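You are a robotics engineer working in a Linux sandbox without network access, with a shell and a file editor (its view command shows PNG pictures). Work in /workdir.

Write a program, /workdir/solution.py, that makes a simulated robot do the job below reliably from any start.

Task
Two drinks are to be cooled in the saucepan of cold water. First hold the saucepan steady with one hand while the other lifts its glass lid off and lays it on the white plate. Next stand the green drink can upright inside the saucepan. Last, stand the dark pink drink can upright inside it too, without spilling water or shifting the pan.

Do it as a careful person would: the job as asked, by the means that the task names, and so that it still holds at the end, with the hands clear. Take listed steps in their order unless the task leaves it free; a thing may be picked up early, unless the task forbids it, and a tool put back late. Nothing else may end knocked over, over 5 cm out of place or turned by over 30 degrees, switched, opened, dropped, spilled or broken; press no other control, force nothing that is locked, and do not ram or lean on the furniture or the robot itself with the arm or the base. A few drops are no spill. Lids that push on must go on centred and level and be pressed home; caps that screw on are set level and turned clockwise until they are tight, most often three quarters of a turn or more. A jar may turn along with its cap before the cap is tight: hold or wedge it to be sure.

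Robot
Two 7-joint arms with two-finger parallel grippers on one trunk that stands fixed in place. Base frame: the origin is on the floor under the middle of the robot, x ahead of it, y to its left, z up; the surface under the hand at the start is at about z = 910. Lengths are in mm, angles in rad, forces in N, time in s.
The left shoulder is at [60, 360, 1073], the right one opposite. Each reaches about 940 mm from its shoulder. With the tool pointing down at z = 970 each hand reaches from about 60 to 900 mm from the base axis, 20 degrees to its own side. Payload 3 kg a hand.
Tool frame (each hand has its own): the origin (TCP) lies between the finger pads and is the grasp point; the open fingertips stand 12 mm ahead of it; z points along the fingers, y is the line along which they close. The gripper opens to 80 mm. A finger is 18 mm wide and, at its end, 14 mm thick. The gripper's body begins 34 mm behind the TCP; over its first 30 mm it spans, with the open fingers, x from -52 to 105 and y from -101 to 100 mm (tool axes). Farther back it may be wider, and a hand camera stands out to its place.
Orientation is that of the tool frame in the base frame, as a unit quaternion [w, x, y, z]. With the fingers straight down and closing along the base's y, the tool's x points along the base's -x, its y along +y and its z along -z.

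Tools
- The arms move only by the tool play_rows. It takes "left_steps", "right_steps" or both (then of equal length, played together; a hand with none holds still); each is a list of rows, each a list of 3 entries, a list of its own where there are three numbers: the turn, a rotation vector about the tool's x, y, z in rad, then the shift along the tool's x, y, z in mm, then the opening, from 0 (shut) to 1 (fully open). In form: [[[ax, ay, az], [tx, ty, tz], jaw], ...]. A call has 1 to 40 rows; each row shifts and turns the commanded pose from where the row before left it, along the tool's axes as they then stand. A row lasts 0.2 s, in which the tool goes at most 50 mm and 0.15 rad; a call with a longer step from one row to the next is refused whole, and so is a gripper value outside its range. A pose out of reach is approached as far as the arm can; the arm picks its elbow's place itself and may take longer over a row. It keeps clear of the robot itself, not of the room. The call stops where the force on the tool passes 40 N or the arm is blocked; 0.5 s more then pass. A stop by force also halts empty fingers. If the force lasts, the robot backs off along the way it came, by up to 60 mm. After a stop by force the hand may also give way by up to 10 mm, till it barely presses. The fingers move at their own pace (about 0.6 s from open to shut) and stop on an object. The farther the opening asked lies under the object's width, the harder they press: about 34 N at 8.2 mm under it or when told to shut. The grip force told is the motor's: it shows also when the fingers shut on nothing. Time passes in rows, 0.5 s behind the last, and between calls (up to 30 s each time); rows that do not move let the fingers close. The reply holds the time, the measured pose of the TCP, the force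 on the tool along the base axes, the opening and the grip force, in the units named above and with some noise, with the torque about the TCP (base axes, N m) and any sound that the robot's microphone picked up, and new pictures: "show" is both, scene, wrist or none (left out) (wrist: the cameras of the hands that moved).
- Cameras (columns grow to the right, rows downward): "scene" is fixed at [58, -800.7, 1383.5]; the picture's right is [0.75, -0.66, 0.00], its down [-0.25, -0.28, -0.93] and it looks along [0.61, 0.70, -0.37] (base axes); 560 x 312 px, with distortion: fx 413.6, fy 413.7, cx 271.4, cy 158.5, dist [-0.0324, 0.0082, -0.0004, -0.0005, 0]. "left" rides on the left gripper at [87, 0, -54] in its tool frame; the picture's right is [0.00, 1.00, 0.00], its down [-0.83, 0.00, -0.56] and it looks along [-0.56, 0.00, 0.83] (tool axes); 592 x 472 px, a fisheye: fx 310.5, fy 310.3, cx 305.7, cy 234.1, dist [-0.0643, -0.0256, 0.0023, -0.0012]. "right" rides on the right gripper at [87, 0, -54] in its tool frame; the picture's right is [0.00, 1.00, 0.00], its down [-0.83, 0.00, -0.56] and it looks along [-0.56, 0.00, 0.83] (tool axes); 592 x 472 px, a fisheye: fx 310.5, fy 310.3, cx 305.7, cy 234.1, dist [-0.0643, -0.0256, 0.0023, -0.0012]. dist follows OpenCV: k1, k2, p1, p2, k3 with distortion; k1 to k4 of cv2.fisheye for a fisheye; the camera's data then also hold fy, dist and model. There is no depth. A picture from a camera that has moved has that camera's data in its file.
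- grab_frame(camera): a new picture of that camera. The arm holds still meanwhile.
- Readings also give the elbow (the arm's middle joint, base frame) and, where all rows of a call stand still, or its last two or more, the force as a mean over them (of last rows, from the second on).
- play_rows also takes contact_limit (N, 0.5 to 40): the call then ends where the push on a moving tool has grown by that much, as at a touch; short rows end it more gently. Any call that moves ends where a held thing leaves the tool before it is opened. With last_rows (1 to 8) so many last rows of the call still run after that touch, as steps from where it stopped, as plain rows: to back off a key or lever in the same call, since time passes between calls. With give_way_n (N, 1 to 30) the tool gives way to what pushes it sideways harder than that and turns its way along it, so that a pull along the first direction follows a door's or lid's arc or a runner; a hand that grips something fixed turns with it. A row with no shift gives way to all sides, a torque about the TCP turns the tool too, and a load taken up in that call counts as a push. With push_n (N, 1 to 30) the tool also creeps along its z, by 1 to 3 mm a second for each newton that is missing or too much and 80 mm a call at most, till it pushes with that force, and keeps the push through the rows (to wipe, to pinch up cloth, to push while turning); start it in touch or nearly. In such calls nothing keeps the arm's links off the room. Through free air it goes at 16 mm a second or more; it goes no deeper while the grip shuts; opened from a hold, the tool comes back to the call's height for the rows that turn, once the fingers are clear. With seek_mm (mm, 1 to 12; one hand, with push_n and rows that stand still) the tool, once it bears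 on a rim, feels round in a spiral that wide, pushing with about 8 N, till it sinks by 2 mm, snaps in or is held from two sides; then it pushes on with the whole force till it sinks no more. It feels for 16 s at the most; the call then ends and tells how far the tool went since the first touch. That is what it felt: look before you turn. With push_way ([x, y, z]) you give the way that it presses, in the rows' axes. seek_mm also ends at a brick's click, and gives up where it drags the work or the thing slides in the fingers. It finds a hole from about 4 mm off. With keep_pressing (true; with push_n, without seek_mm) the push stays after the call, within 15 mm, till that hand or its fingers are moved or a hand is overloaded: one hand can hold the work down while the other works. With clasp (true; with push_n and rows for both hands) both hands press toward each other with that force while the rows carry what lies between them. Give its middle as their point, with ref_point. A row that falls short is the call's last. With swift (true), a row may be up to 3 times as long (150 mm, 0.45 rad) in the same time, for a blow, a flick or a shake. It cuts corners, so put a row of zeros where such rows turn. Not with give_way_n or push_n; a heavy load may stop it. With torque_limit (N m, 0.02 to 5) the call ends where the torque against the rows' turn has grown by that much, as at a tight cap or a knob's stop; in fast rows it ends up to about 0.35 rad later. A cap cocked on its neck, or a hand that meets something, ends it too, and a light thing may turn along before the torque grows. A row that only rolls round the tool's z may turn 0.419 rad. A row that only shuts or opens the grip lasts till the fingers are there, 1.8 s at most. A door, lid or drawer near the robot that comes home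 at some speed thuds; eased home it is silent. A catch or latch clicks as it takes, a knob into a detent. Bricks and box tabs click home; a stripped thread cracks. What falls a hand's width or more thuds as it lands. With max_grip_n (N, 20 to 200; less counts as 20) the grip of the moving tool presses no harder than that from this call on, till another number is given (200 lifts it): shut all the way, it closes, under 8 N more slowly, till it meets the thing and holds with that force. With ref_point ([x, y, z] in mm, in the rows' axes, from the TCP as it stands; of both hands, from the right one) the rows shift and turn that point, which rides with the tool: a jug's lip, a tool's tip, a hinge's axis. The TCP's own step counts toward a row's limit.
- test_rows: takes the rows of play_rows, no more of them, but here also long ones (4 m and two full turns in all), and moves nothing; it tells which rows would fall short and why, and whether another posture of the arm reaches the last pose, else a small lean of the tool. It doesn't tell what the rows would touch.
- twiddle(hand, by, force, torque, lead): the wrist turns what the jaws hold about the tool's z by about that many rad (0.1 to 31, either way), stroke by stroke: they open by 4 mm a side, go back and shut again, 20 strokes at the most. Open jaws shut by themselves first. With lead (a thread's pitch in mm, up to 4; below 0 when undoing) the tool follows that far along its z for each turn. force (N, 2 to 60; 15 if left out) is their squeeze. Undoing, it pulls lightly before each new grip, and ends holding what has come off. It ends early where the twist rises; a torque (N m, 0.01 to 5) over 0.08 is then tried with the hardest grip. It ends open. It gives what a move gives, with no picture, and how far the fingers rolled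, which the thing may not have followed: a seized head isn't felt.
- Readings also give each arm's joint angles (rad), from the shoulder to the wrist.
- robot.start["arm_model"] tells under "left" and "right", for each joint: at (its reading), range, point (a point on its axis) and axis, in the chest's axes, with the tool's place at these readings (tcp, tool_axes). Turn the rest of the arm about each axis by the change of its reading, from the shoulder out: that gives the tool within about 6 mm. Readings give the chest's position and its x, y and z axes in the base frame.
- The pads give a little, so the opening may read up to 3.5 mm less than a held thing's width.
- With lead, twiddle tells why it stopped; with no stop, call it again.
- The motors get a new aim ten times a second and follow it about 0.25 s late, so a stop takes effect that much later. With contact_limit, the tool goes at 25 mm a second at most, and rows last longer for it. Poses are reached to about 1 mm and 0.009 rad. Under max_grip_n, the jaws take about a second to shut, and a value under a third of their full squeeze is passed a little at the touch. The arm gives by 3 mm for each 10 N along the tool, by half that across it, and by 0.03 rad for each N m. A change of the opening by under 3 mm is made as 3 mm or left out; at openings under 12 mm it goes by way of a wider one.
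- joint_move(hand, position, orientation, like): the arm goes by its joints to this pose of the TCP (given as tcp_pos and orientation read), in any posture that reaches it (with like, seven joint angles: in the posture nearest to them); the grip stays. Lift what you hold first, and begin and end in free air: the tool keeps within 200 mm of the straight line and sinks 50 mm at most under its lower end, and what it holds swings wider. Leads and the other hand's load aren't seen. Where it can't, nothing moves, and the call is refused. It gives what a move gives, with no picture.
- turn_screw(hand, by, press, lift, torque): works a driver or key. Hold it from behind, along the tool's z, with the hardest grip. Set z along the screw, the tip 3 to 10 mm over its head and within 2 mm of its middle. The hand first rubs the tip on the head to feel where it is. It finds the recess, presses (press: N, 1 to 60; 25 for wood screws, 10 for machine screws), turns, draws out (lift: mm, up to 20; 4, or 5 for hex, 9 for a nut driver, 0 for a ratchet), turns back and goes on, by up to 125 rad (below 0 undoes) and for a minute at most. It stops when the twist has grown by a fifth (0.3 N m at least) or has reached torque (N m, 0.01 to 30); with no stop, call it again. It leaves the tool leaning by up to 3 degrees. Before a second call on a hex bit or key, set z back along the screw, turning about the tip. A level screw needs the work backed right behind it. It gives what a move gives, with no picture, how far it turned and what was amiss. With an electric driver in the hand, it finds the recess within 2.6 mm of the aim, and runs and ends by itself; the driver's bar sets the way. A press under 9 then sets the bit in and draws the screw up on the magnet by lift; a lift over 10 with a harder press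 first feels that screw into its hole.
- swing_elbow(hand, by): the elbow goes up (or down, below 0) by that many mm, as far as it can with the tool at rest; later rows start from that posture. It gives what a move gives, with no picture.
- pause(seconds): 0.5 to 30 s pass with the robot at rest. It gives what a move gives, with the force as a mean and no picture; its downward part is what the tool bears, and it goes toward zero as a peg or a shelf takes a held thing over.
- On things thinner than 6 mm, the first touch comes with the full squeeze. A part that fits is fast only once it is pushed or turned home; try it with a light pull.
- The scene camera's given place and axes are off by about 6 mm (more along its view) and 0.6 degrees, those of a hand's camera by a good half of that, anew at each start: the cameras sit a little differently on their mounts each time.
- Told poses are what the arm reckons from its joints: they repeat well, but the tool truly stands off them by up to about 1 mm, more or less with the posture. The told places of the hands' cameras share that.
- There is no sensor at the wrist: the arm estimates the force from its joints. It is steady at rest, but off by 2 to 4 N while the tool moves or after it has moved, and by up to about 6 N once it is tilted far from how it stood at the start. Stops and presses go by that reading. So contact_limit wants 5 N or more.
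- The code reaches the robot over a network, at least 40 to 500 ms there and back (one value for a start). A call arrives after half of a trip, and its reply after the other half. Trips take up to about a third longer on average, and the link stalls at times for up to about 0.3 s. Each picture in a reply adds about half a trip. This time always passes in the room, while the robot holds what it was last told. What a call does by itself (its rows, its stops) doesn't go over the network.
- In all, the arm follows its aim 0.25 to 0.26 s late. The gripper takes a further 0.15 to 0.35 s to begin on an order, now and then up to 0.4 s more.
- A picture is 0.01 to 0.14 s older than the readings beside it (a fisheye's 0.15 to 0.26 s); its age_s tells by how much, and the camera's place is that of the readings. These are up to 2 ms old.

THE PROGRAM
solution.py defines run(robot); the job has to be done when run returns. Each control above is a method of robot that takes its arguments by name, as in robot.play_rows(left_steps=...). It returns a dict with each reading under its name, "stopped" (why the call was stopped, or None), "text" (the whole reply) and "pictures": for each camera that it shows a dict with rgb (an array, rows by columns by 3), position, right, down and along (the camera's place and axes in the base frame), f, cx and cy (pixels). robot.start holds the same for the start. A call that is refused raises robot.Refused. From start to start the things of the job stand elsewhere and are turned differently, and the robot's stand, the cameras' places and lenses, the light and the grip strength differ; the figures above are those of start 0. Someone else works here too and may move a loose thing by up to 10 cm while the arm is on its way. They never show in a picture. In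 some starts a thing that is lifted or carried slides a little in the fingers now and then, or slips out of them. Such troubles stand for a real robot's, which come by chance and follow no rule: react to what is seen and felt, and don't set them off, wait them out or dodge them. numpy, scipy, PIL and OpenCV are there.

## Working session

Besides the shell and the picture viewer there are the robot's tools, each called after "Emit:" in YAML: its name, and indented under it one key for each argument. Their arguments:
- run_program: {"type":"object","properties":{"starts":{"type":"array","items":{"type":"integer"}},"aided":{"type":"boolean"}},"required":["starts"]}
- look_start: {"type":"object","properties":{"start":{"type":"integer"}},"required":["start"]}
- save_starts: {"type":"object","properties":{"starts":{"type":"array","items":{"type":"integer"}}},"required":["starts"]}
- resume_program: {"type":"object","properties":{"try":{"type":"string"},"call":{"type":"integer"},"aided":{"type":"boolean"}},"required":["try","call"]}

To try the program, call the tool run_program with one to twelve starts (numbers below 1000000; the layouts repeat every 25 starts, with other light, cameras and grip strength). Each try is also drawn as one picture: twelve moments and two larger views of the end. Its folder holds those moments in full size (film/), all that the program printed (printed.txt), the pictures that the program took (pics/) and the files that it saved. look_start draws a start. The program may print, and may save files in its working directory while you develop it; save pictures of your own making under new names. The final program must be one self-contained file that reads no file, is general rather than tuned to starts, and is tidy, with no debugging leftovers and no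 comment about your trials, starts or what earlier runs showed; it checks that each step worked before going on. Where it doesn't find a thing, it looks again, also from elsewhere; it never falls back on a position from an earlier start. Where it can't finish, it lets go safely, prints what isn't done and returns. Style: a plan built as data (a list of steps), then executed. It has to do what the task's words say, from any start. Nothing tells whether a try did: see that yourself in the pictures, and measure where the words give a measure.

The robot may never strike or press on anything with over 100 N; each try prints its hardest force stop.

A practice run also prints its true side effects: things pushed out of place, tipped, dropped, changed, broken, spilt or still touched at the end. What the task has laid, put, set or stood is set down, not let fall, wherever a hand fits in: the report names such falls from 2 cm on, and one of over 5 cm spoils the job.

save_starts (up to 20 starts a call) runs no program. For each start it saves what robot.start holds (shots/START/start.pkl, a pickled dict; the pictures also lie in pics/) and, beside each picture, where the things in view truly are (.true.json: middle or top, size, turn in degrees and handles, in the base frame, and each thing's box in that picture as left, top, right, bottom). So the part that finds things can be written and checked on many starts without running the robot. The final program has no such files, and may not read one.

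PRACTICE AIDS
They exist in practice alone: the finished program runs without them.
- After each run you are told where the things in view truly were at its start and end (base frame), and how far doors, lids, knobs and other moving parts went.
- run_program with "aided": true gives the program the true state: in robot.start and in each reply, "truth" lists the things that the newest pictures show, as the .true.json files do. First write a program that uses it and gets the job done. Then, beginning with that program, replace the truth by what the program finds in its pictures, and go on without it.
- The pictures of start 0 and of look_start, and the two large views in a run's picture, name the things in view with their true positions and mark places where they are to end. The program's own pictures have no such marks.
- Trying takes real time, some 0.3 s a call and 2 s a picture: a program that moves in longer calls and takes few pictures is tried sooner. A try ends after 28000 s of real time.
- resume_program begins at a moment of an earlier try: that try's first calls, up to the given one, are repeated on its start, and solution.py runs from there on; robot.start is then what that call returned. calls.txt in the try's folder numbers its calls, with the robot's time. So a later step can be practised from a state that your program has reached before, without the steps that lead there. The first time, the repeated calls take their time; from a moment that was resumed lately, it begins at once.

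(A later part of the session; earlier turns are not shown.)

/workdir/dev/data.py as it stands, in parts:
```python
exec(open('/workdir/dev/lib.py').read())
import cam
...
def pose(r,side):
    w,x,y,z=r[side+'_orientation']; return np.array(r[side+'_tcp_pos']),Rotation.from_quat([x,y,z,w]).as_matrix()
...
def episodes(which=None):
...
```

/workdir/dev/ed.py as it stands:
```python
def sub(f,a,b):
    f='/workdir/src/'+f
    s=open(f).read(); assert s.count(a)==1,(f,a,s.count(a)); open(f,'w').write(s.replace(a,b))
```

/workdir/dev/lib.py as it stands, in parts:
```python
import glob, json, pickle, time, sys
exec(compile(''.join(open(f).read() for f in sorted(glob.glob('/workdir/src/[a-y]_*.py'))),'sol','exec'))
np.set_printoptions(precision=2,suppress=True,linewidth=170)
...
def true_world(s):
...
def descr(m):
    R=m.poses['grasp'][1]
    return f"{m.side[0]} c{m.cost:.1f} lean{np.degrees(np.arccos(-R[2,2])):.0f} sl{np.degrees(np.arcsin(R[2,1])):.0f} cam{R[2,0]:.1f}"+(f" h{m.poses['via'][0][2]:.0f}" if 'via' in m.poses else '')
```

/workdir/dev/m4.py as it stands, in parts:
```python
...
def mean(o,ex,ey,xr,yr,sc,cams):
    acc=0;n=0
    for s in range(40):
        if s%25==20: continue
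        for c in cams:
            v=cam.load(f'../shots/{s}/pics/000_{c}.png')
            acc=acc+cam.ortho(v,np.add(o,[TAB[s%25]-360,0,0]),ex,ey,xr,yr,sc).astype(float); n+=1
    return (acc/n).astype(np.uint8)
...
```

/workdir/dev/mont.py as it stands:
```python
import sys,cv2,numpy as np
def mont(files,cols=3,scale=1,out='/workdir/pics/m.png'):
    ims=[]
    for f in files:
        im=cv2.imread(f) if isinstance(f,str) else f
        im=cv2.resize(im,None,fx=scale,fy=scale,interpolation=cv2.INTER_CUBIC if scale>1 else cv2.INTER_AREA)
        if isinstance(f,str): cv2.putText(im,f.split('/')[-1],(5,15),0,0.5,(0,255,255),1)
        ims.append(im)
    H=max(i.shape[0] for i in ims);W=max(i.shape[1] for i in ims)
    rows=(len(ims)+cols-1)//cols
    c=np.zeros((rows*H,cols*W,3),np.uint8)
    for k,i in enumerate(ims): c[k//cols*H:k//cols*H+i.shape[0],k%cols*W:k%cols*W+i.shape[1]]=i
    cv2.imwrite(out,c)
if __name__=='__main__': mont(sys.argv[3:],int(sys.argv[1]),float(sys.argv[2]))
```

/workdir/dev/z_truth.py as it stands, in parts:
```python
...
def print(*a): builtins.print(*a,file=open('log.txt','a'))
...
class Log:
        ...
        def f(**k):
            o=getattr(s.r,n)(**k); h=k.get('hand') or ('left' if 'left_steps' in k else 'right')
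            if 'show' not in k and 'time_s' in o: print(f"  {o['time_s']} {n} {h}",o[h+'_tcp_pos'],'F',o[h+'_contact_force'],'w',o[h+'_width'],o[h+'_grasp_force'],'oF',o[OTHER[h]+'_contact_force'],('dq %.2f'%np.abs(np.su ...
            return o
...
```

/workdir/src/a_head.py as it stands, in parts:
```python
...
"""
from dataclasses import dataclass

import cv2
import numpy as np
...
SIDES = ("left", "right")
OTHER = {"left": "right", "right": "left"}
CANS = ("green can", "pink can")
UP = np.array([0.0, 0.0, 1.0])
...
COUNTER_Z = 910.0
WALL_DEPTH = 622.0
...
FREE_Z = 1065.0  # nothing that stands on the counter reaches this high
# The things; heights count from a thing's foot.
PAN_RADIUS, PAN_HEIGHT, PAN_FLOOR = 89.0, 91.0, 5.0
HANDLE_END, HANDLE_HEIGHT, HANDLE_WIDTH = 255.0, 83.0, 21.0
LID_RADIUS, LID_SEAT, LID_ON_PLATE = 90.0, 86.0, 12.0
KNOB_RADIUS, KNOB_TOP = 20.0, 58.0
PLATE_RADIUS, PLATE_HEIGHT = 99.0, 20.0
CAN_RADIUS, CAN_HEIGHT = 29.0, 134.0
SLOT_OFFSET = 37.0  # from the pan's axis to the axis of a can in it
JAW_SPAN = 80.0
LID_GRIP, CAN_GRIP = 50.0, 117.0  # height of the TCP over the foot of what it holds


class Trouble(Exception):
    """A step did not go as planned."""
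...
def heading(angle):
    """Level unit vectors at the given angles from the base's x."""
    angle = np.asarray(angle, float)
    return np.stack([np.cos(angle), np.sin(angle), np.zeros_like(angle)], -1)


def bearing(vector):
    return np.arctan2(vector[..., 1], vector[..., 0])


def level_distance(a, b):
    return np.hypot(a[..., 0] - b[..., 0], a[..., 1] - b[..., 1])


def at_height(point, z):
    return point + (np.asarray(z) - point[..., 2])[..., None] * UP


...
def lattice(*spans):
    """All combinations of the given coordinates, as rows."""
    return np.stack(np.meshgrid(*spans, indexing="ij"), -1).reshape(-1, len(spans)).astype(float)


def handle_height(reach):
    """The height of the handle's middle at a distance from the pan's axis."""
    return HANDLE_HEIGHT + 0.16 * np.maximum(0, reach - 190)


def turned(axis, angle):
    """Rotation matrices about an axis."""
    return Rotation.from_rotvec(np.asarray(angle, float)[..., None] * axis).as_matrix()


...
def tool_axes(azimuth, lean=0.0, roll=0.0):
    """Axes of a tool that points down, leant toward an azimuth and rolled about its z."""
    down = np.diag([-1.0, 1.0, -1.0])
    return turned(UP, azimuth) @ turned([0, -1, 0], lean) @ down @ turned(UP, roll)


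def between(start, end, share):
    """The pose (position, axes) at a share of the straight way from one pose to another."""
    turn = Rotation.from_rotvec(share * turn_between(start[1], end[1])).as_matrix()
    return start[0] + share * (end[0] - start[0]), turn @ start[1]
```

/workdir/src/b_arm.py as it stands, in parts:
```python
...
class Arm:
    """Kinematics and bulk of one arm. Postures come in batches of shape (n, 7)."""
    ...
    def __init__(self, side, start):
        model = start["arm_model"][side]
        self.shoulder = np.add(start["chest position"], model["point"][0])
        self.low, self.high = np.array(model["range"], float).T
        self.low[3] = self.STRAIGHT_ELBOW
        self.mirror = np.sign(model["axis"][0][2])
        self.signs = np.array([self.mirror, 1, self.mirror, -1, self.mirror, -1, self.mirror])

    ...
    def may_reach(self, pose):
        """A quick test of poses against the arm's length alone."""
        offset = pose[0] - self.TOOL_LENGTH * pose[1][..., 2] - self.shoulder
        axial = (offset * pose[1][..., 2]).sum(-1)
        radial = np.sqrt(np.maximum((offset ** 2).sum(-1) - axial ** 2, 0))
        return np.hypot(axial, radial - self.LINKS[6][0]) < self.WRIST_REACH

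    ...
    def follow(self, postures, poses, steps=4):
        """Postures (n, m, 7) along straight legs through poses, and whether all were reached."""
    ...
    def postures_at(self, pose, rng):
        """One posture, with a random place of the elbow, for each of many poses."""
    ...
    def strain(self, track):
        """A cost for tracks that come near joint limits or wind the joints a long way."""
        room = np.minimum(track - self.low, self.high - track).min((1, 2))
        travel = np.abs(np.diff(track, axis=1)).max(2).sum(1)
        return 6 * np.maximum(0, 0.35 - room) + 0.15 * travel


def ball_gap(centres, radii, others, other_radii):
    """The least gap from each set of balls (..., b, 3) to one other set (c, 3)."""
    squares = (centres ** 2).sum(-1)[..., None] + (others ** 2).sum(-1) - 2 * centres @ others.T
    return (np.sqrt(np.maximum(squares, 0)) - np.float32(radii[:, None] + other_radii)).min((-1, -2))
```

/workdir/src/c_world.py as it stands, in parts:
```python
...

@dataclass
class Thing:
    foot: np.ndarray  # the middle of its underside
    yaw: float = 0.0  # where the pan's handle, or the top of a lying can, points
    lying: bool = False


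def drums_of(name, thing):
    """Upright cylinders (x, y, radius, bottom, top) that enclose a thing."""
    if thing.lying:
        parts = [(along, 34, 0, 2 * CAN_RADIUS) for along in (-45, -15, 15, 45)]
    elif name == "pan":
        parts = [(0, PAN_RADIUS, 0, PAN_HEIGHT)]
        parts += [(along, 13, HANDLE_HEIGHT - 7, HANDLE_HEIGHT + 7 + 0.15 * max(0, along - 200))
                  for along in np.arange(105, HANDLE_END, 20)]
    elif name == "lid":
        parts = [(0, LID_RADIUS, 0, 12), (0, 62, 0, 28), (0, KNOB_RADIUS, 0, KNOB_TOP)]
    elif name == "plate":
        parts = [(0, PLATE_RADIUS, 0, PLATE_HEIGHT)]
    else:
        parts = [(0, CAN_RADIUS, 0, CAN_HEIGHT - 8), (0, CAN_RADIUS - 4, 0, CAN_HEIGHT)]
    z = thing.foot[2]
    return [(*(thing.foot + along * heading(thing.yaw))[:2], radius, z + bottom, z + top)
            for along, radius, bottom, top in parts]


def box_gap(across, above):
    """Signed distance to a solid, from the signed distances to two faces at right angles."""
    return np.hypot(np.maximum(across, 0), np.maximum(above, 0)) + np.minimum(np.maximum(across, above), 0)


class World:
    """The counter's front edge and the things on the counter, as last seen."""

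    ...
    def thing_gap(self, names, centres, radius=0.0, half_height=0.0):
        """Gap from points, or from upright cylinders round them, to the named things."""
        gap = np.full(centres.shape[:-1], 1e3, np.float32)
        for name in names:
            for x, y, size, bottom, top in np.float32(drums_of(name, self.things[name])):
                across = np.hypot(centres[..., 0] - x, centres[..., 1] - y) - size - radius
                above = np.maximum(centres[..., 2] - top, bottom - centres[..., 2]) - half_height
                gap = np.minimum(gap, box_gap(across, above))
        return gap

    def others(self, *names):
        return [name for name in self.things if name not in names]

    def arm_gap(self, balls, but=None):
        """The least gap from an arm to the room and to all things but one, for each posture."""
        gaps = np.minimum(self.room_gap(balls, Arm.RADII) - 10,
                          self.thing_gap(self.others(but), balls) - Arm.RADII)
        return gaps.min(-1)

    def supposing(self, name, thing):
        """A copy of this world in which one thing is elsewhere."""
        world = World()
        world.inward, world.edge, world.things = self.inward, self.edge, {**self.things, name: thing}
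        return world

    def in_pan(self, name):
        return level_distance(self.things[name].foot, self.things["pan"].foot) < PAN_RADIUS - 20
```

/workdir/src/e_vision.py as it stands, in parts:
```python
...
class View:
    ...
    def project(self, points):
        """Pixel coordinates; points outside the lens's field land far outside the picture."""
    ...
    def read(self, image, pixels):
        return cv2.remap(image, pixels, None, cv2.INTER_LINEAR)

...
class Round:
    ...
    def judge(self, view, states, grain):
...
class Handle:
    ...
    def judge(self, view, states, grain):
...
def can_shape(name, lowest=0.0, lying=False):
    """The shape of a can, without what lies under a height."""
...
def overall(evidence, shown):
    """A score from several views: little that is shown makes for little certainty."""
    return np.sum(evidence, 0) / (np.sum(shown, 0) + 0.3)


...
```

```bash
cd /workdir && cat > dev/v10.py <<'E'
exec(open('/workdir/dev/data.py').read())
line={}
def profile(v,n,foot):
    hs=np.arange(-10,140,.5) if n!='lid' else np.arange(0,62,.5); R=28.5 if n!='lid' else 17
    P=foot+hs[:,None,None]*UP+R*heading(bearing(v.eye-foot)+np.linspace(-.9,.9,48))
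    im=v.read(np.log(np.float32(v.camera['rgb'])+10),v.project(P))
    g=np.gradient(cv2.GaussianBlur(im,(0,0),sigmaX=2,sigmaY=1.5),axis=0); return np.tanh(g*30)
for s,tag,r,T,seen,views in episodes():
    w=tag.split()[0]; n=tag[len(w)+1:]
    if w=='at' and n!='pan': side=list(r['pictures'])[0]; P=pose(r,side); off=(T[n].foot-P[0])@P[1]; ref=profile(views()[side],n,T[n].foot)
    if w not in ('raised','via','above'): continue
    V=views(); P=pose(r,side); f=P[0]+P[1]@off; shape=LID if n=='lid' else can_shape(n); t=T[n].foot
    S=np.append(f,0)+lattice(np.arange(-2,2.1,1),np.arange(-2,2.1,1),np.arange(-30,3,1),[0]); v=V[side]
    sc=overall(*zip(shape.judge(v,S,1.5))); a=S[sc.argmax()]
    M=cv2.matchTemplate(profile(v,n,f),ref[(120 if n!='lid' else 50):-14],cv2.TM_CCOEFF_NORMED)[:,0]; dz=(M.argmax()-(120 if n!='lid' else 50))/2
    line.setdefault((s,n),[f"lean{np.degrees(np.arccos(-P[1][2,2])):2.0f}"]).append(f"true {t[2]-f[2]:3.0f} edge {a[2]-t[2]:3.0f} tmpl {dz-(t[2]-f[2]):3.0f} {M.max():.2f}")
for k,v in sorted(line.items(),key=lambda kv:kv[0][1]): print(f'{k[0]:2d} {k[1][:3]}',' | '.join(v))
E
OMP_NUM_THREADS=1 python3 dev/v10.py
```

```text
 0 gre lean19 | true  -0 edge   0 tmpl   0 0.85 | true  -1 edge   1 tmpl   2 0.56 | true  -0 edge   0 tmpl   1 0.70
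 1 gre lean 7 | true  -0 edge   1 tmpl   1 0.64 | true  -0 edge   1 tmpl   1 0.68 | true   0 edge  -5 tmpl   1 0.61
12 gre lean15 | true   0 edge   1 tmpl  -0 0.80
16 gre lean46 | true  -0 edge   1 tmpl   0 0.85 | true  -4 edge   1 tmpl  -0 0.63 | true -10 edge  -3 tmpl   1 0.64
 2 gre lean56 | true  -0 edge   0 tmpl   0 0.82 | true  -1 edge   2 tmpl   0 0.60 | true  -0 edge   1 tmpl  -0 0.60
20 gre lean 0 | true  -1 edge   1 tmpl  -1 0.87 | true  -0 edge   0 tmpl  -0 0.71 | true  -0 edge   0 tmpl   0 0.88
24 gre lean22 | true  -0 edge  -5 tmpl   0 0.80 | true   0 edge   2 tmpl  -1 0.74 | true  -1 edge  -5 tmpl   0 0.73
 3 gre lean 2 | true   0 edge   1 tmpl   1 0.68
 4 gre lean57 | true  -0 edge   1 tmpl   0 0.79 | true   0 edge   1 tmpl  -1 0.55 | true  -0 edge   2 tmpl   0 0.61
 5 gre lean26 | true   1 edge   0 tmpl  -0 0.85 | true   0 edge   1 tmpl  -0 0.85 | true  -0 edge  -8 tmpl   0 0.78
 7 gre lean11 | true -22 edge   0 tmpl  -1 0.46
 0 lid lean18 | true   0 edge -15 tmpl   0 0.68 | true  -0 edge  -6 tmpl   0 0.61 | true  -1 edge  -5 tmpl   1 0.37
 1 lid lean 2 | true  -1 edge   1 tmpl   0 0.62 | true  -4 edge   2 tmpl   2 0.60 | true  -3 edge  -6 tmpl  -7 0.37
12 lid lean32 | true  -0 edge   0 tmpl   0 0.92 | true  -1 edge  -2 tmpl   2 0.48 | true  -1 edge  -0 tmpl   1 0.40
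16 lid lean 0 | true  -1 edge   1 tmpl   1 0.58 | true   0 edge  -0 tmpl   0 0.68 | true  -2 edge   0 tmpl   0 0.73
 2 lid lean 0 | true  -1 edge   1 tmpl   1 0.65 | true  -1 edge   1 tmpl   1 0.70 | true  -1 edge   1 tmpl   1 0.63
20 lid lean 0 | true  -0 edge   0 tmpl   0 0.59 | true  -1 edge   1 tmpl   1 0.60 | true  -1 edge   1 tmpl   8 0.25
24 lid lean21 | true   0 edge   2 tmpl   0 0.65 | true   0 edge  -1 tmpl   1 0.55 | true   0 edge  -1 tmpl   1 0.53
 3 lid lean19 | true   0 edge  -0 tmpl  -9 0.34 | true  -7 edge   3 tmpl  -6 0.35 | true  -7 edge   1 tmpl   4 0.37
 4 lid lean10 | true  -1 edge   1 tmpl   1 0.49 | true  -1 edge   1 tmpl   1 0.50 | true  -1 edge   1 tmpl   1 0.52
 5 lid lean33 | true  -1 edge   2 tmpl   1 0.80 | true  -1 edge  -0 tmpl   1 0.50 | true  -0 edge   1 tmpl   0 0.69
 7 lid lean 9 | true  -0 edge   0 tmpl   1 0.60 | true  -1 edge   1 tmpl   1 0.60 | true   0 edge  -9 tmpl   0 0.55
 0 pin lean13 | true  -1 edge  -0 tmpl  -0 0.76 | true  -1 edge   1 tmpl  -0 0.53 | true   0 edge  -0 tmpl  -1 0.65
 1 pin lean22 | true  -1 edge   3 tmpl   1 0.88 | true   0 edge   2 tmpl  -0 0.69 | true  -1 edge   0 tmpl  -0 0.67
 2 pin lean 6 | true -23 edge  -0 tmpl   0 0.67
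20 pin lean28 | true  -0 edge  -1 tmpl  -0 0.87 | true  -1 edge   0 tmpl   0 0.70 | true  -1 edge   0 tmpl   0 0.69
24 pin lean31 | true  -0 edge   0 tmpl   0 0.81 | true  -0 edge   0 tmpl   0 0.63 | true  -0 edge   2 tmpl   0 0.68
 4 pin lean14 | true  -0 edge   0 tmpl   0 0.77 | true  -0 edge   0 tmpl   0 0.71 | true  -1 edge   1 tmpl   1 0.74
 5 pin lean45 | true  -0 edge  -1 tmpl  -0 0.82 | true  -1 edge  -0 tmpl   1 0.55 | true  -1 edge   0 tmpl   1 0.50
```

```bash
cd /workdir && cp -r src /tmp/src_old && python3 - <<'E'
import sys; sys.path.insert(0,'/workdir/dev')
from ed import sub
f='a_head.py'
sub(f,'from dataclasses import dataclass\n','from dataclasses import dataclass\nfrom typing import Callable\n')
sub(f,'''PAN_RADIUS, PAN_HEIGHT, PAN_FLOOR = 89.0, 91.0, 5.0
HANDLE_END, HANDLE_HEIGHT, HANDLE_WIDTH = 255.0, 83.0, 21.0''','''PAN_RADIUS, PAN_INSIDE, PAN_HEIGHT, PAN_FLOOR = 89.0, 83.0, 91.0, 5.0
HANDLE_END, HANDLE_HEIGHT = 255.0, 83.0''')
sub(f,'''LID_GRIP, CAN_GRIP = 50.0, 117.0  # height of the TCP over the foot of what it holds
''','')
f='c_world.py'
s=open('/workdir/src/'+f).read()
a,b=s.index('@dataclass'),s.index('def box_gap')
s=s[:a]+'''@dataclass
class Thing:
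    foot: np.ndarray  # the middle of its underside
    yaw: float = 0.0  # where the pan's handle points


def drums_of(name, thing):
    """Upright cylinders (x, y, radius, bottom, top, radius of the hollow) that enclose a thing."""
    if name == "pan":
        parts = [(0, PAN_RADIUS, 0, PAN_HEIGHT)]
        parts += [(reach, 13, HANDLE_HEIGHT - 7, handle_height(reach) + 7) for reach in np.arange(105, HANDLE_END, 20)]
    elif name == "lid":
        parts = [(0, LID_RADIUS, 0, 15), (0, 62, 0, 30), (0, KNOB_RADIUS, 0, KNOB_TOP)]
    elif name == "plate":
        parts = [(0, PLATE_RADIUS, 0, PLATE_HEIGHT)]
    else:
        parts = [(0, CAN_RADIUS, 0, CAN_HEIGHT - 10), (0, CAN_RADIUS - 4, 0, CAN_HEIGHT)]
    z = thing.foot[2]
    return [(*(thing.foot + reach * heading(thing.yaw))[:2], radius, z + bottom, z + top,
             PAN_INSIDE if (name, reach) == ("pan", 0) else -np.inf) for reach, radius, bottom, top in parts]


def balls_of(name, feet):
    """Centres and radii of balls that cover a can, or the lid's rim, at each of some places."""
    if name == "lid":
        offsets, radius = 86 * heading(np.arange(40) * np.pi / 20) + 9 * UP, 11.0
    else:
        offsets, radius = np.linspace(15 * UP, (CAN_HEIGHT - 18) * UP, 7), CAN_RADIUS + 4
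    centres = np.float32(np.reshape(feet, (-1, 1, 3)) + offsets).reshape(-1, 3)
    return centres, np.full(len(centres), radius)


'''+s[b:]
open('/workdir/src/'+f,'w').write(s)
sub(f,'''            for x, y, size, bottom, top in np.float32(drums_of(name, self.things[name])):
                across = np.hypot(centres[..., 0] - x, centres[..., 1] - y) - size - radius
''','''            for x, y, size, bottom, top, hollow in np.float32(drums_of(name, self.things[name])):
                distance = np.hypot(centres[..., 0] - x, centres[..., 1] - y)
                across = np.maximum(distance - size, hollow - distance) - radius
''')
sub(f,'''    def in_pan(self, name):
        return level_distance(self.things[name].foot, self.things["pan"].foot) < PAN_RADIUS - 20
''','''    def apart(self, name, other):
        return level_distance(self.things[name].foot, self.things[other].foot)

    def in_pan(self, name):
        return self.apart(name, "pan") < PAN_INSIDE - 15

    def places_for(self, name):
        """Where a thing may go: the lid on the plate, a can in the pan across from the other one."""
        if name == "lid":
            return np.array([self.things["plate"].foot + LID_ON_PLATE * UP])
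        floor, mate = self.things["pan"].foot + PAN_FLOOR * UP, MATE[name]
        if not self.in_pan(mate):
            return floor + SLOT_OFFSET * heading(np.arange(12) * np.pi / 6)
        offset = (PAN_INSIDE + CAN_RADIUS - self.apart(mate, "pan")) / 2
        return floor + offset * heading([bearing(floor - self.things[mate].foot)])
''')
sub('a_head.py','''UP = np''','''MATE = dict(zip(CANS, CANS[::-1]))
UP = np''')
E
cat > src/d_plan.py <<'E'
# ---------------------------------------------------------------- planning

TAKE = ("hover", "near", "grasp")
CARRY = ("raised", "aloft", "via", "above")
LEAVE = ("down", "off", "away")
MIN_GAP, MIN_ARM_GAP = 5.0, 16.0
LID_GRIP = 46.0  # the TCP's height over the foot of the held lid


@dataclass
class Motion:
    """One way for a hand to take a thing and, for a transfer, to put it elsewhere."""
    side: str
    cost: float
    poses: dict  # name of a waypoint: (position, axes)
    entry: np.ndarray  # the posture at the "hover" waypoint
    track: np.ndarray  # postures along the whole motion, the one at the grasp first
    place: np.ndarray  # where the thing's foot ends

    def through(self, *keys):
        return [self.poses[key] for key in keys if key in self.poses]

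    def shift(self, keys, by):
        for key in set(keys) & set(self.poses):
            self.poses[key] = (self.poses[key][0] + by, self.poses[key][1])


def shortfall(gap, wanted):
    return np.maximum(0, 1 - gap / wanted)


def headroom(world, balls):
    """How far an arm keeps over anything that may stand on the counter."""
    return (box_gap(-60 - world.depth(balls), balls[..., 2] - FREE_Z) - Arm.RADII).min(-1)


def in_free_air(world, balls):
    return (headroom(world, balls) > 0) & (world.arm_gap(balls) > 12)


def approach(arm, postures, grasp):
    """The waypoints close before a grasp pose and, in free air, above it."""
    position, axes = grasp
    near, far = position - 70 * axes[..., 2], position - 110 * axes[..., 2]
    hang = position[:, 2] - (arm.balls(postures)[..., 2] - Arm.RADII)[:, Arm.BALLS[:, 0] >= 5].min(1)
    return (near, axes), (at_height(far, np.maximum(FREE_Z + 25 + hang, FREE_Z + 100)), axes)


def select(poses, keep):
    return {name: (position[keep], axes[keep]) for name, (position, axes) in poses.items()}


def reachable(arm, poses, limit, rng):
    """Indices of samples that the arm can grasp and that lie within its length, and its postures there."""
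    keep = np.flatnonzero(np.all([arm.may_reach(pose) for pose in poses.values()], 0))[:limit]
    postures, reached = arm.postures_at(select(poses, keep)["grasp"], rng)
    return keep[reached], postures[reached]


def rate_motions(world, arm, name, poses, postures, costs, places):
    """Follow sampled waypoints from their grasps and return the sound motions, best first."""
    inward, fine = arm.follow(postures, [poses[key] for key in TAKE[::-1]], 3)
    outward, reached = arm.follow(postures, [poses[key] for key in ("grasp",) + CARRY + LEAVE if key in poses])
    keep = np.flatnonzero(fine & reached)
    track = np.concatenate([inward, outward], 1)[keep]
    balls = arm.balls(track)
    gap = world.arm_gap(balls, but=name).min(1)
    coming = balls[:, :inward.shape[1]]
    palm_gap = (world.thing_gap([name], coming) - Arm.RADII)[..., Arm.BODY].min((1, 2))
    sound = (gap > MIN_GAP) & (palm_gap > (0 if name in CANS else MIN_GAP)) & in_free_air(world, coming[:, -1])
    costs = costs[keep] + arm.strain(track) + 3 * shortfall(gap, 25)
    motions = [Motion(arm.side, costs[i], select(poses, keep[i]), inward[keep[i], -1], track[i], places[keep[i]])
               for i in np.flatnonzero(sound)]
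    return sorted(motions, key=lambda motion: motion.cost)


def carried_path(poses):
    """Closely spaced TCP positions (..., m, 3) along the carrying legs of a transfer."""
    corners = [poses[key][0] for key in CARRY]
    return np.concatenate([np.linspace(a, b, 12, axis=-2) for a, b in zip(corners, corners[1:])], -2)


def grip_offsets(name, lean, azimuth):
    """From a thing's foot to the TCP. A can is held as deep as keeps the palm off its rim."""
    if name == "lid":
        return np.tile(LID_GRIP * UP, (len(lean), 1))
    short = 4 * np.sin(lean)
    depth = np.minimum(28, (30 - (CAN_RADIUS - 4.5 - short) * np.sin(lean)) / np.cos(lean))
    return (CAN_HEIGHT - depth)[:, None] * UP - short[:, None] * heading(azimuth)


def plan_transfers(world, arm, name, rng, count=40000):
    """Ways for one hand to carry the lid or a can, upright, to where it belongs."""
    radius, height, sag = (LID_RADIUS, 30, 12) if name == "lid" else (CAN_RADIUS, CAN_HEIGHT, 24)
    foot, places = world.things[name].foot, rng.choice(world.places_for(name), count)
    lean = np.maximum(0, rng.uniform(-0.15, 1.15, count))
    flipped = rng.random(count) < 0.25
    azimuths = [bearing(point - arm.shoulder) + rng.normal(0, 1, count) * rng.choice([0.15, 0.8], count)
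                for point in (foot, places)]
    first, last = (tool_axes(azimuth, lean, np.pi * flipped) for azimuth in azimuths)
    start, end = foot + grip_offsets(name, lean, azimuths[0]), places + grip_offsets(name, lean, azimuths[1])
    grip = (start - foot)[:, 2]

    clear = COUNTER_Z + PAN_HEIGHT + 15 + sag + grip
    extra = rng.choice([0, 0, 45, 90, 150], count)
    detour = rng.choice([0, 0, 1], count) * rng.uniform(-220, 220, count)
    inboard = rng.choice([0, 110], count) * np.sin(lean)
    aloft = at_height(start - inboard[:, None] * heading(azimuths[0]), clear + extra)
    above = at_height(end, clear + extra * rng.integers(2, size=count))
    via = at_height((aloft + above) / 2, clear + extra) + detour[:, None] * heading(bearing(end - start) + np.pi / 2)
    poses = {"grasp": (start, first), "raised": (start + 28 * UP, first), "aloft": (aloft, first),
             "via": (via, between((aloft, first), (above, last), 0.5)[1]), "above": (above, last),
             "down": (end, last), "off": (end - 25 * last[..., 2] + 30 * UP, last)}
    costs = 1.2 * lean ** 2 + 0.5 * flipped + extra / 200 + np.abs(detour) / 400

    keep, postures = reachable(arm, poses, 1500, rng)
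    load = carried_path(select(poses, keep)) + ((height - sag) / 2 - grip[keep])[:, None, None] * UP
    load_gap = np.minimum(world.thing_gap(world.others(name), load, radius, (height + sag) / 2),
                          WALL_DEPTH - radius - world.depth(load))
    costs[keep] += 2 * shortfall(load_gap.min(1), 15) + 4 * shortfall(load_gap, 30).mean(1)
    passes = load_gap.min(1) > MIN_GAP
    keep, postures = keep[passes], postures[passes]
    if not len(keep):
        return []
    poses = select(poses, keep)
    poses["near"], poses["hover"] = approach(arm, postures, poses["grasp"])
    poses["away"] = (at_height((end - 80 * last[..., 2])[keep], poses["hover"][0][:, 2]), last[keep])
    return rate_motions(world, arm, name, poses, postures, costs[keep], places[keep])


def plan_holds(world, arm, rng, count=20000):
    """Ways for one hand to grip the pan's handle, from above or slanted round it."""
    pan = world.things["pan"]
    reach = rng.uniform(135, 225, count)
    lean = rng.uniform(-1.0, 1.0, count)
    slant = rng.choice([0, 1, 1], count) * rng.uniform(-1.1, 1.1, count)
    flipped = rng.random(count) < 0.5
    position = pan.foot + reach[:, None] * heading(pan.yaw) + handle_height(reach)[:, None] * UP
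    axes = turned(heading(pan.yaw), slant) @ tool_axes(np.full(count, pan.yaw + np.pi), lean, np.pi * flipped)
    costs = 0.5 * lean ** 2 + 2.0 * np.abs(slant) + np.abs(reach - 190) / 100
    keep, postures = reachable(arm, {"grasp": (position, axes)}, 3000, rng)
    if not len(keep):
        return []
    poses = {"grasp": (position[keep], axes[keep])}
    poses["near"], poses["hover"] = approach(arm, postures, poses["grasp"])
    return rate_motions(world, arm, "pan", poses, postures, costs[keep], np.tile(pan.foot, (len(keep), 1)))


def best_pair(arm, transfers, held, hold_costs, bound=np.inf):
    """The cheapest (cost, index of a hold, transfer of the lid) that keep apart, if under a bound."""
    best = None
    for transfer in transfers:
        alive = np.flatnonzero(hold_costs + transfer.cost < bound)
        gap = np.full(len(alive), np.inf)
        path = np.vstack([carried_path(transfer.poses)[::2],
                          np.linspace(transfer.poses["above"][0], transfer.poses["down"][0], 6)])
        obstacles = [(balls, Arm.RADII) for balls in arm.balls(transfer.track)]
        for balls, radii in obstacles + [balls_of("lid", foot) for foot in path - LID_GRIP * UP]:
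            gap = np.minimum(gap, ball_gap(held[alive], Arm.RADII, balls, radii))
            costs = hold_costs[alive] + transfer.cost + 4 * shortfall(gap, 50)
            keep = (gap > MIN_ARM_GAP) & (costs < bound)
            alive, gap, costs = alive[keep], gap[keep], costs[keep]
            if not len(alive):
                break
        else:
            bound = costs.min()
            best = (bound, alive[costs.argmin()], transfer)
    return best


def plan_lid_move(world, arms, rng):
    """The best hold on the handle, and the transfer of the lid that goes with it."""
    best, bound = None, np.inf
    for side in SIDES:
        holder = arms[OTHER[side]]
        transfers = plan_transfers(world, arms[side], "lid", rng)
        holds = plan_holds(world, holder, rng) if transfers else []
        if holds:
            held = holder.balls(np.array([hold.track[0] for hold in holds]))
            pair = best_pair(arms[side], transfers, held, np.array([hold.cost for hold in holds]), bound)
            if pair:
                bound, best = pair[0], (holds[pair[1]], pair[2])
    if best is None:
        raise Trouble("the hands cannot reach the handle, the lid and the plate together")
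    return best


def plan_can_move(world, arms, name, rng):
    """The best transfer of a can into the pan that leaves a good place for the other can."""
    def by_either_hand(scene, can):
        return sorted((motion for arm in arms.values() for motion in plan_transfers(scene, arm, can, rng)),
                      key=lambda motion: motion.cost)

    def cost_of_both(motion):
        sequels = by_either_hand(world.supposing(name, Thing(motion.place)), MATE[name])
        return motion.cost + (sequels[0].cost if sequels else 20)

    by_place = {}
    for motion in by_either_hand(world, name):
        by_place.setdefault(tuple(motion.place), motion)
    choices = list(by_place.values())[:5]
    if not choices:
        raise Trouble(f"neither hand can bring the {name} to the pan")
    return min(choices, key=cost_of_both) if len(choices) > 1 else choices[0]


def plan_route(world, arm, start, goal, other_balls, rng):
    """Postures that lead an arm through free air to a goal."""
    def gaps(postures):
        balls = arm.balls(postures)
        return np.minimum.reduce([headroom(world, balls) + 15, world.arm_gap(balls),
                                  ball_gap(balls, Arm.RADII, other_balls, Arm.RADII) - 10])

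    wanted = min(25, gaps(np.array([start, goal])).min() - 3)

    def clear(route):
        return all(gaps(np.linspace(a, b, 3 + int(np.abs(b - a).max() / 0.05))).min() > wanted
                   for a, b in zip(route, route[1:]))

    if clear([start, goal]):
        return [start, goal]
    for spread in np.linspace(0.1, 0.9, 1500):
        shares = np.sort(rng.random(rng.integers(1, 3)))[:, None]
        stops = start + shares * (goal - start) + rng.normal(0, spread, (len(shares), 7))
        stops = np.clip(stops, arm.low + 0.15, arm.high - 0.15)
        if gaps(stops).min() > wanted and clear([start, *stops, goal]):
            return [start, *stops, goal]
    raise Trouble(f"the {arm.side} arm has no free way")


def plan_retreat(world, arm, posture, other_balls, rng, count=300):
    """Two poses that take an empty hand back and up into free air with the most room round it."""
    position, axes = arm.pose(posture)
    back = rng.uniform(0, 100, (count, 1)) * axes[:, 2]
    first = position - back + rng.uniform(0, 60, (count, 1)) * UP
    second = at_height(first - back / 2 + rng.normal(0, 25, (count, 3)), FREE_Z + rng.uniform(90, 200, count))
    poses = [(np.broadcast_to(point, (count, 3)), np.tile(axes, (count, 1, 1))) for point in (position, first, second)]
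    track, reached = arm.follow(np.tile(posture, (count, 1)), poses, 6)
    balls = arm.balls(track)
    gaps = np.minimum(world.arm_gap(balls), ball_gap(balls, Arm.RADII, other_balls, Arm.RADII) - MIN_GAP)
    pinch = np.maximum(0, np.minimum(gaps[:, 0], 20) - gaps.min(1))
    best = (pinch + shortfall(gaps, 25).mean(1) + 8 * ~reached + 3 * ~in_free_air(world, balls[:, -1])).argmin()
    return (first[best], axes), (second[best], axes)


def plan_lookout(world, arm, posture, point, other_balls, rng, count=1000):
    """A posture in free air, well clear of some balls, from which the camera sees a point."""
    spot = point + rng.uniform(0, 600, count)[:, None] * heading(rng.uniform(-np.pi, np.pi, count))
    spot = at_height(spot, COUNTER_Z + rng.uniform(340, 470, count))
    away = level_distance(spot, point)
    azimuth = bearing(point - spot + 120 * heading(bearing(spot - arm.shoulder)))
    lean = np.clip(np.arctan2(away, 400) - 0.4 + rng.normal(0, 0.1, count), 0, 0.7)
    postures, keep = arm.postures_at((spot, tool_axes(azimuth, lean)), rng)
    balls = arm.balls(postures)
    keep &= in_free_air(world, balls) & (world.arm_gap(balls) > 60) & (spot[:, 0] > arm.shoulder[0] + 200)
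    costs = np.abs(away - 90) / 150 + 0.3 * np.abs(postures - posture).max(1) + np.abs(postures[:, 2])
    costs += arm.strain(postures[:, None])
    for index in np.flatnonzero(keep)[np.argsort(costs[keep])]:
        if ball_gap(balls[index], Arm.RADII, other_balls, np.resize(Arm.RADII, len(other_balls))) > 90:
            return postures[index]
    raise Trouble(f"the {arm.side} arm has nowhere to look from")


E
python3 - <<'E'
import sys; sys.path.insert(0,'/workdir/dev')
from ed import sub
sub('b_arm.py','''        self.shoulder = np.add''','''        self.side = side
        self.shoulder = np.add''')
E
cat > dev/tplan.py <<'E'
exec(open('/workdir/dev/lib.py').read())
for s in map(int,sys.argv[1:]):
    st,w=true_world(s); arms={h:Arm(h,st) for h in SIDES}; rng=np.random.default_rng(0); t=time.time(); m=f'{s:2d}'
    try:
        h,tr=plan_lid_move(w,arms,rng); g=ball_gap(arms[tr.side].balls(tr.track),Arm.RADII,arms[h.side].balls(h.track[0]),Arm.RADII).min(); m+=f' hold {descr(h)} lid {descr(tr)} gap{g:.0f}'
    except Trouble as e: m+=' NOLID'
    w.things['lid']=Thing(w.places_for('lid')[0])
    for c in CANS:
        try: mo=plan_can_move(w,arms,c,rng); w.things[c]=Thing(mo.place); m+=' | '+descr(mo)
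        except Trouble as e: m+=' | NONE'
    print(m.replace(' sl0','').replace(' sl-0',''),'%.0fs'%(time.time()-t),flush=True)
E
export OMP_NUM_THREADS=1; python3 dev/tplan.py $(seq 0 12) > /tmp/a 2>&1 & python3 dev/tplan.py $(seq 13 24) > /tmp/b 2>&1; wait; cat /tmp/a /tmp/b
```

```text
 0 hold r c1.1 lean26 sl-23 cam-0.2 lid l c1.3 lean13 cam-0.2 h1119 gap59 | l c1.2 lean25 cam-0.4 h1152 | l c1.2 lean26 cam-0.4 h1197 14s
 1 hold r c0.2 lean16 cam-0.3 lid l c1.2 lean1 cam-0.0 h1119 gap53 | l c1.6 lean20 cam-0.3 h1151 | l c1.4 lean30 cam-0.5 h1197 12s
 2 hold r c0.5 lean25 cam-0.4 lid l c1.2 lean2 cam-0.0 h1119 gap57 | l c4.4 lean54 cam-0.8 h1197 | r c2.1 lean18 cam-0.3 h1195 12s
 3 hold r c0.7 lean20 cam0.3 lid l c1.5 lean23 cam-0.4 h1119 gap54 | l c1.6 lean10 cam-0.2 h1193 | l c1.3 lean28 cam-0.5 h1197 14s
 4 hold r c0.2 lean14 cam-0.2 lid l c1.4 lean16 cam-0.3 h1119 gap57 | r c5.6 lean55 cam-0.8 h1152 | l c1.4 lean29 cam-0.5 h1152 9s
 5 hold r c0.9 lean9 cam0.2 lid l c2.4 lean32 cam-0.5 h1164 gap51 | l c1.4 lean20 cam-0.3 h1196 | r c2.8 lean46 cam-0.7 h1198 16s
 6 hold r c1.8 lean44 sl-30 cam0.5 lid l c2.1 lean25 cam-0.4 h1224 gap53 | r c2.1 lean33 cam-0.5 h1243 | l c1.4 lean32 cam-0.5 h1198 17s
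 7 hold r c0.3 lean24 cam-0.4 lid l c1.3 lean13 cam-0.2 h1119 gap50 | l c1.4 lean35 cam-0.6 h1198 | r c3.3 lean53 cam-0.8 h1152 8s
 8 hold r c0.9 lean21 sl-19 cam-0.2 lid l c1.8 lean27 cam-0.5 h1119 gap50 | l c1.4 lean38 cam-0.6 h1153 | r c3.7 lean51 cam-0.8 h1153 8s
 9 hold r c0.2 lean14 cam-0.2 lid l c1.4 lean17 cam-0.3 h1119 gap63 | l c1.4 lean26 cam-0.4 h1152 | l c1.3 lean28 cam-0.5 h1197 13s
10 hold l c0.5 lean38 cam-0.6 lid r c1.6 lean16 cam-0.3 h1119 gap64 | l c1.2 lean23 cam-0.4 h1196 | l c1.7 lean28 cam-0.5 h1197 11s
11 hold r c0.3 lean3 cam-0.0 lid l c1.2 lean1 cam-0.0 h1119 gap53 | r c1.5 lean19 cam-0.3 h1150 | r c1.6 lean17 cam-0.3 h1195 12s
12 hold r c3.4 lean33 sl-33 cam-0.0 lid l c1.4 lean16 cam-0.3 h1119 gap21 | l c1.5 lean27 cam-0.4 h1197 | l c2.9 lean37 cam0.6 h1243 15s
13 hold r c0.9 lean21 sl-19 cam-0.2 lid l c1.7 lean31 cam-0.5 h1119 gap44 | l c1.3 lean23 cam-0.4 h1196 | l c1.7 lean35 cam-0.6 h1243 14s
14 hold r c2.7 lean56 sl-48 cam0.4 lid l c2.1 lean27 cam-0.5 h1224 gap34 | r c1.3 lean25 cam-0.4 h1197 | r c2.3 lean41 cam-0.7 h1243 15s
15 hold r c1.9 lean35 sl-35 cam0.1 lid l c1.3 lean6 cam-0.1 h1119 gap52 | l c2.7 lean54 cam-0.8 h1197 | r c2.3 lean39 cam-0.6 h1198 7s
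16 hold r c0.4 lean33 cam-0.5 lid l c3.3 lean0 cam0.0 h1224 gap53 | l c3.0 lean43 cam-0.7 h1153 | l c1.7 lean22 cam-0.4 h1196 15s
17 hold r c0.2 lean14 cam-0.2 lid l c1.4 lean17 cam-0.3 h1119 gap68 | l c1.6 lean35 cam-0.6 h1243 | r c1.9 lean24 cam-0.4 h1241 11s
18 hold l c0.5 lean34 cam-0.6 lid r c1.7 lean14 cam-0.2 h1164 gap51 | l c1.4 lean20 cam-0.3 h1196 | r c2.2 lean36 cam-0.6 h1153 14s
19 hold r c0.7 lean43 cam0.7 lid l c1.3 lean3 cam-0.0 h1119 gap64 | l c1.8 lean28 cam-0.5 h1152 | l c1.7 lean33 cam-0.5 h1153 14s
20 hold r c2.5 lean48 sl-48 cam0.1 lid l c1.6 lean23 cam-0.4 h1119 gap70 | l c1.5 lean26 cam-0.4 h1152 | l c1.8 lean36 cam-0.6 h1153 8s
21 hold r c0.6 lean14 cam0.2 lid l c1.4 lean8 cam-0.1 h1119 gap55 | l c1.4 lean10 cam-0.2 h1193 | l c1.7 lean40 cam-0.6 h1153 12s
22 hold r c0.2 lean10 cam-0.2 lid l c1.3 lean5 cam-0.1 h1119 gap62 | r c2.1 lean28 cam-0.5 h1152 | r c2.0 lean40 cam-0.6 h1243 9s
23 hold r c0.3 lean24 cam-0.4 lid l c1.4 lean11 cam-0.2 h1119 gap52 | l c1.5 lean38 cam-0.6 h1153 | r c1.8 lean21 cam-0.4 h1241 8s
24 hold r c2.7 lean56 sl-48 cam0.4 lid l c2.0 lean25 cam-0.4 h1224 gap48 | l c2.1 lean33 cam0.5 h1153 | l c1.5 lean33 cam-0.6 h1153 9s
```

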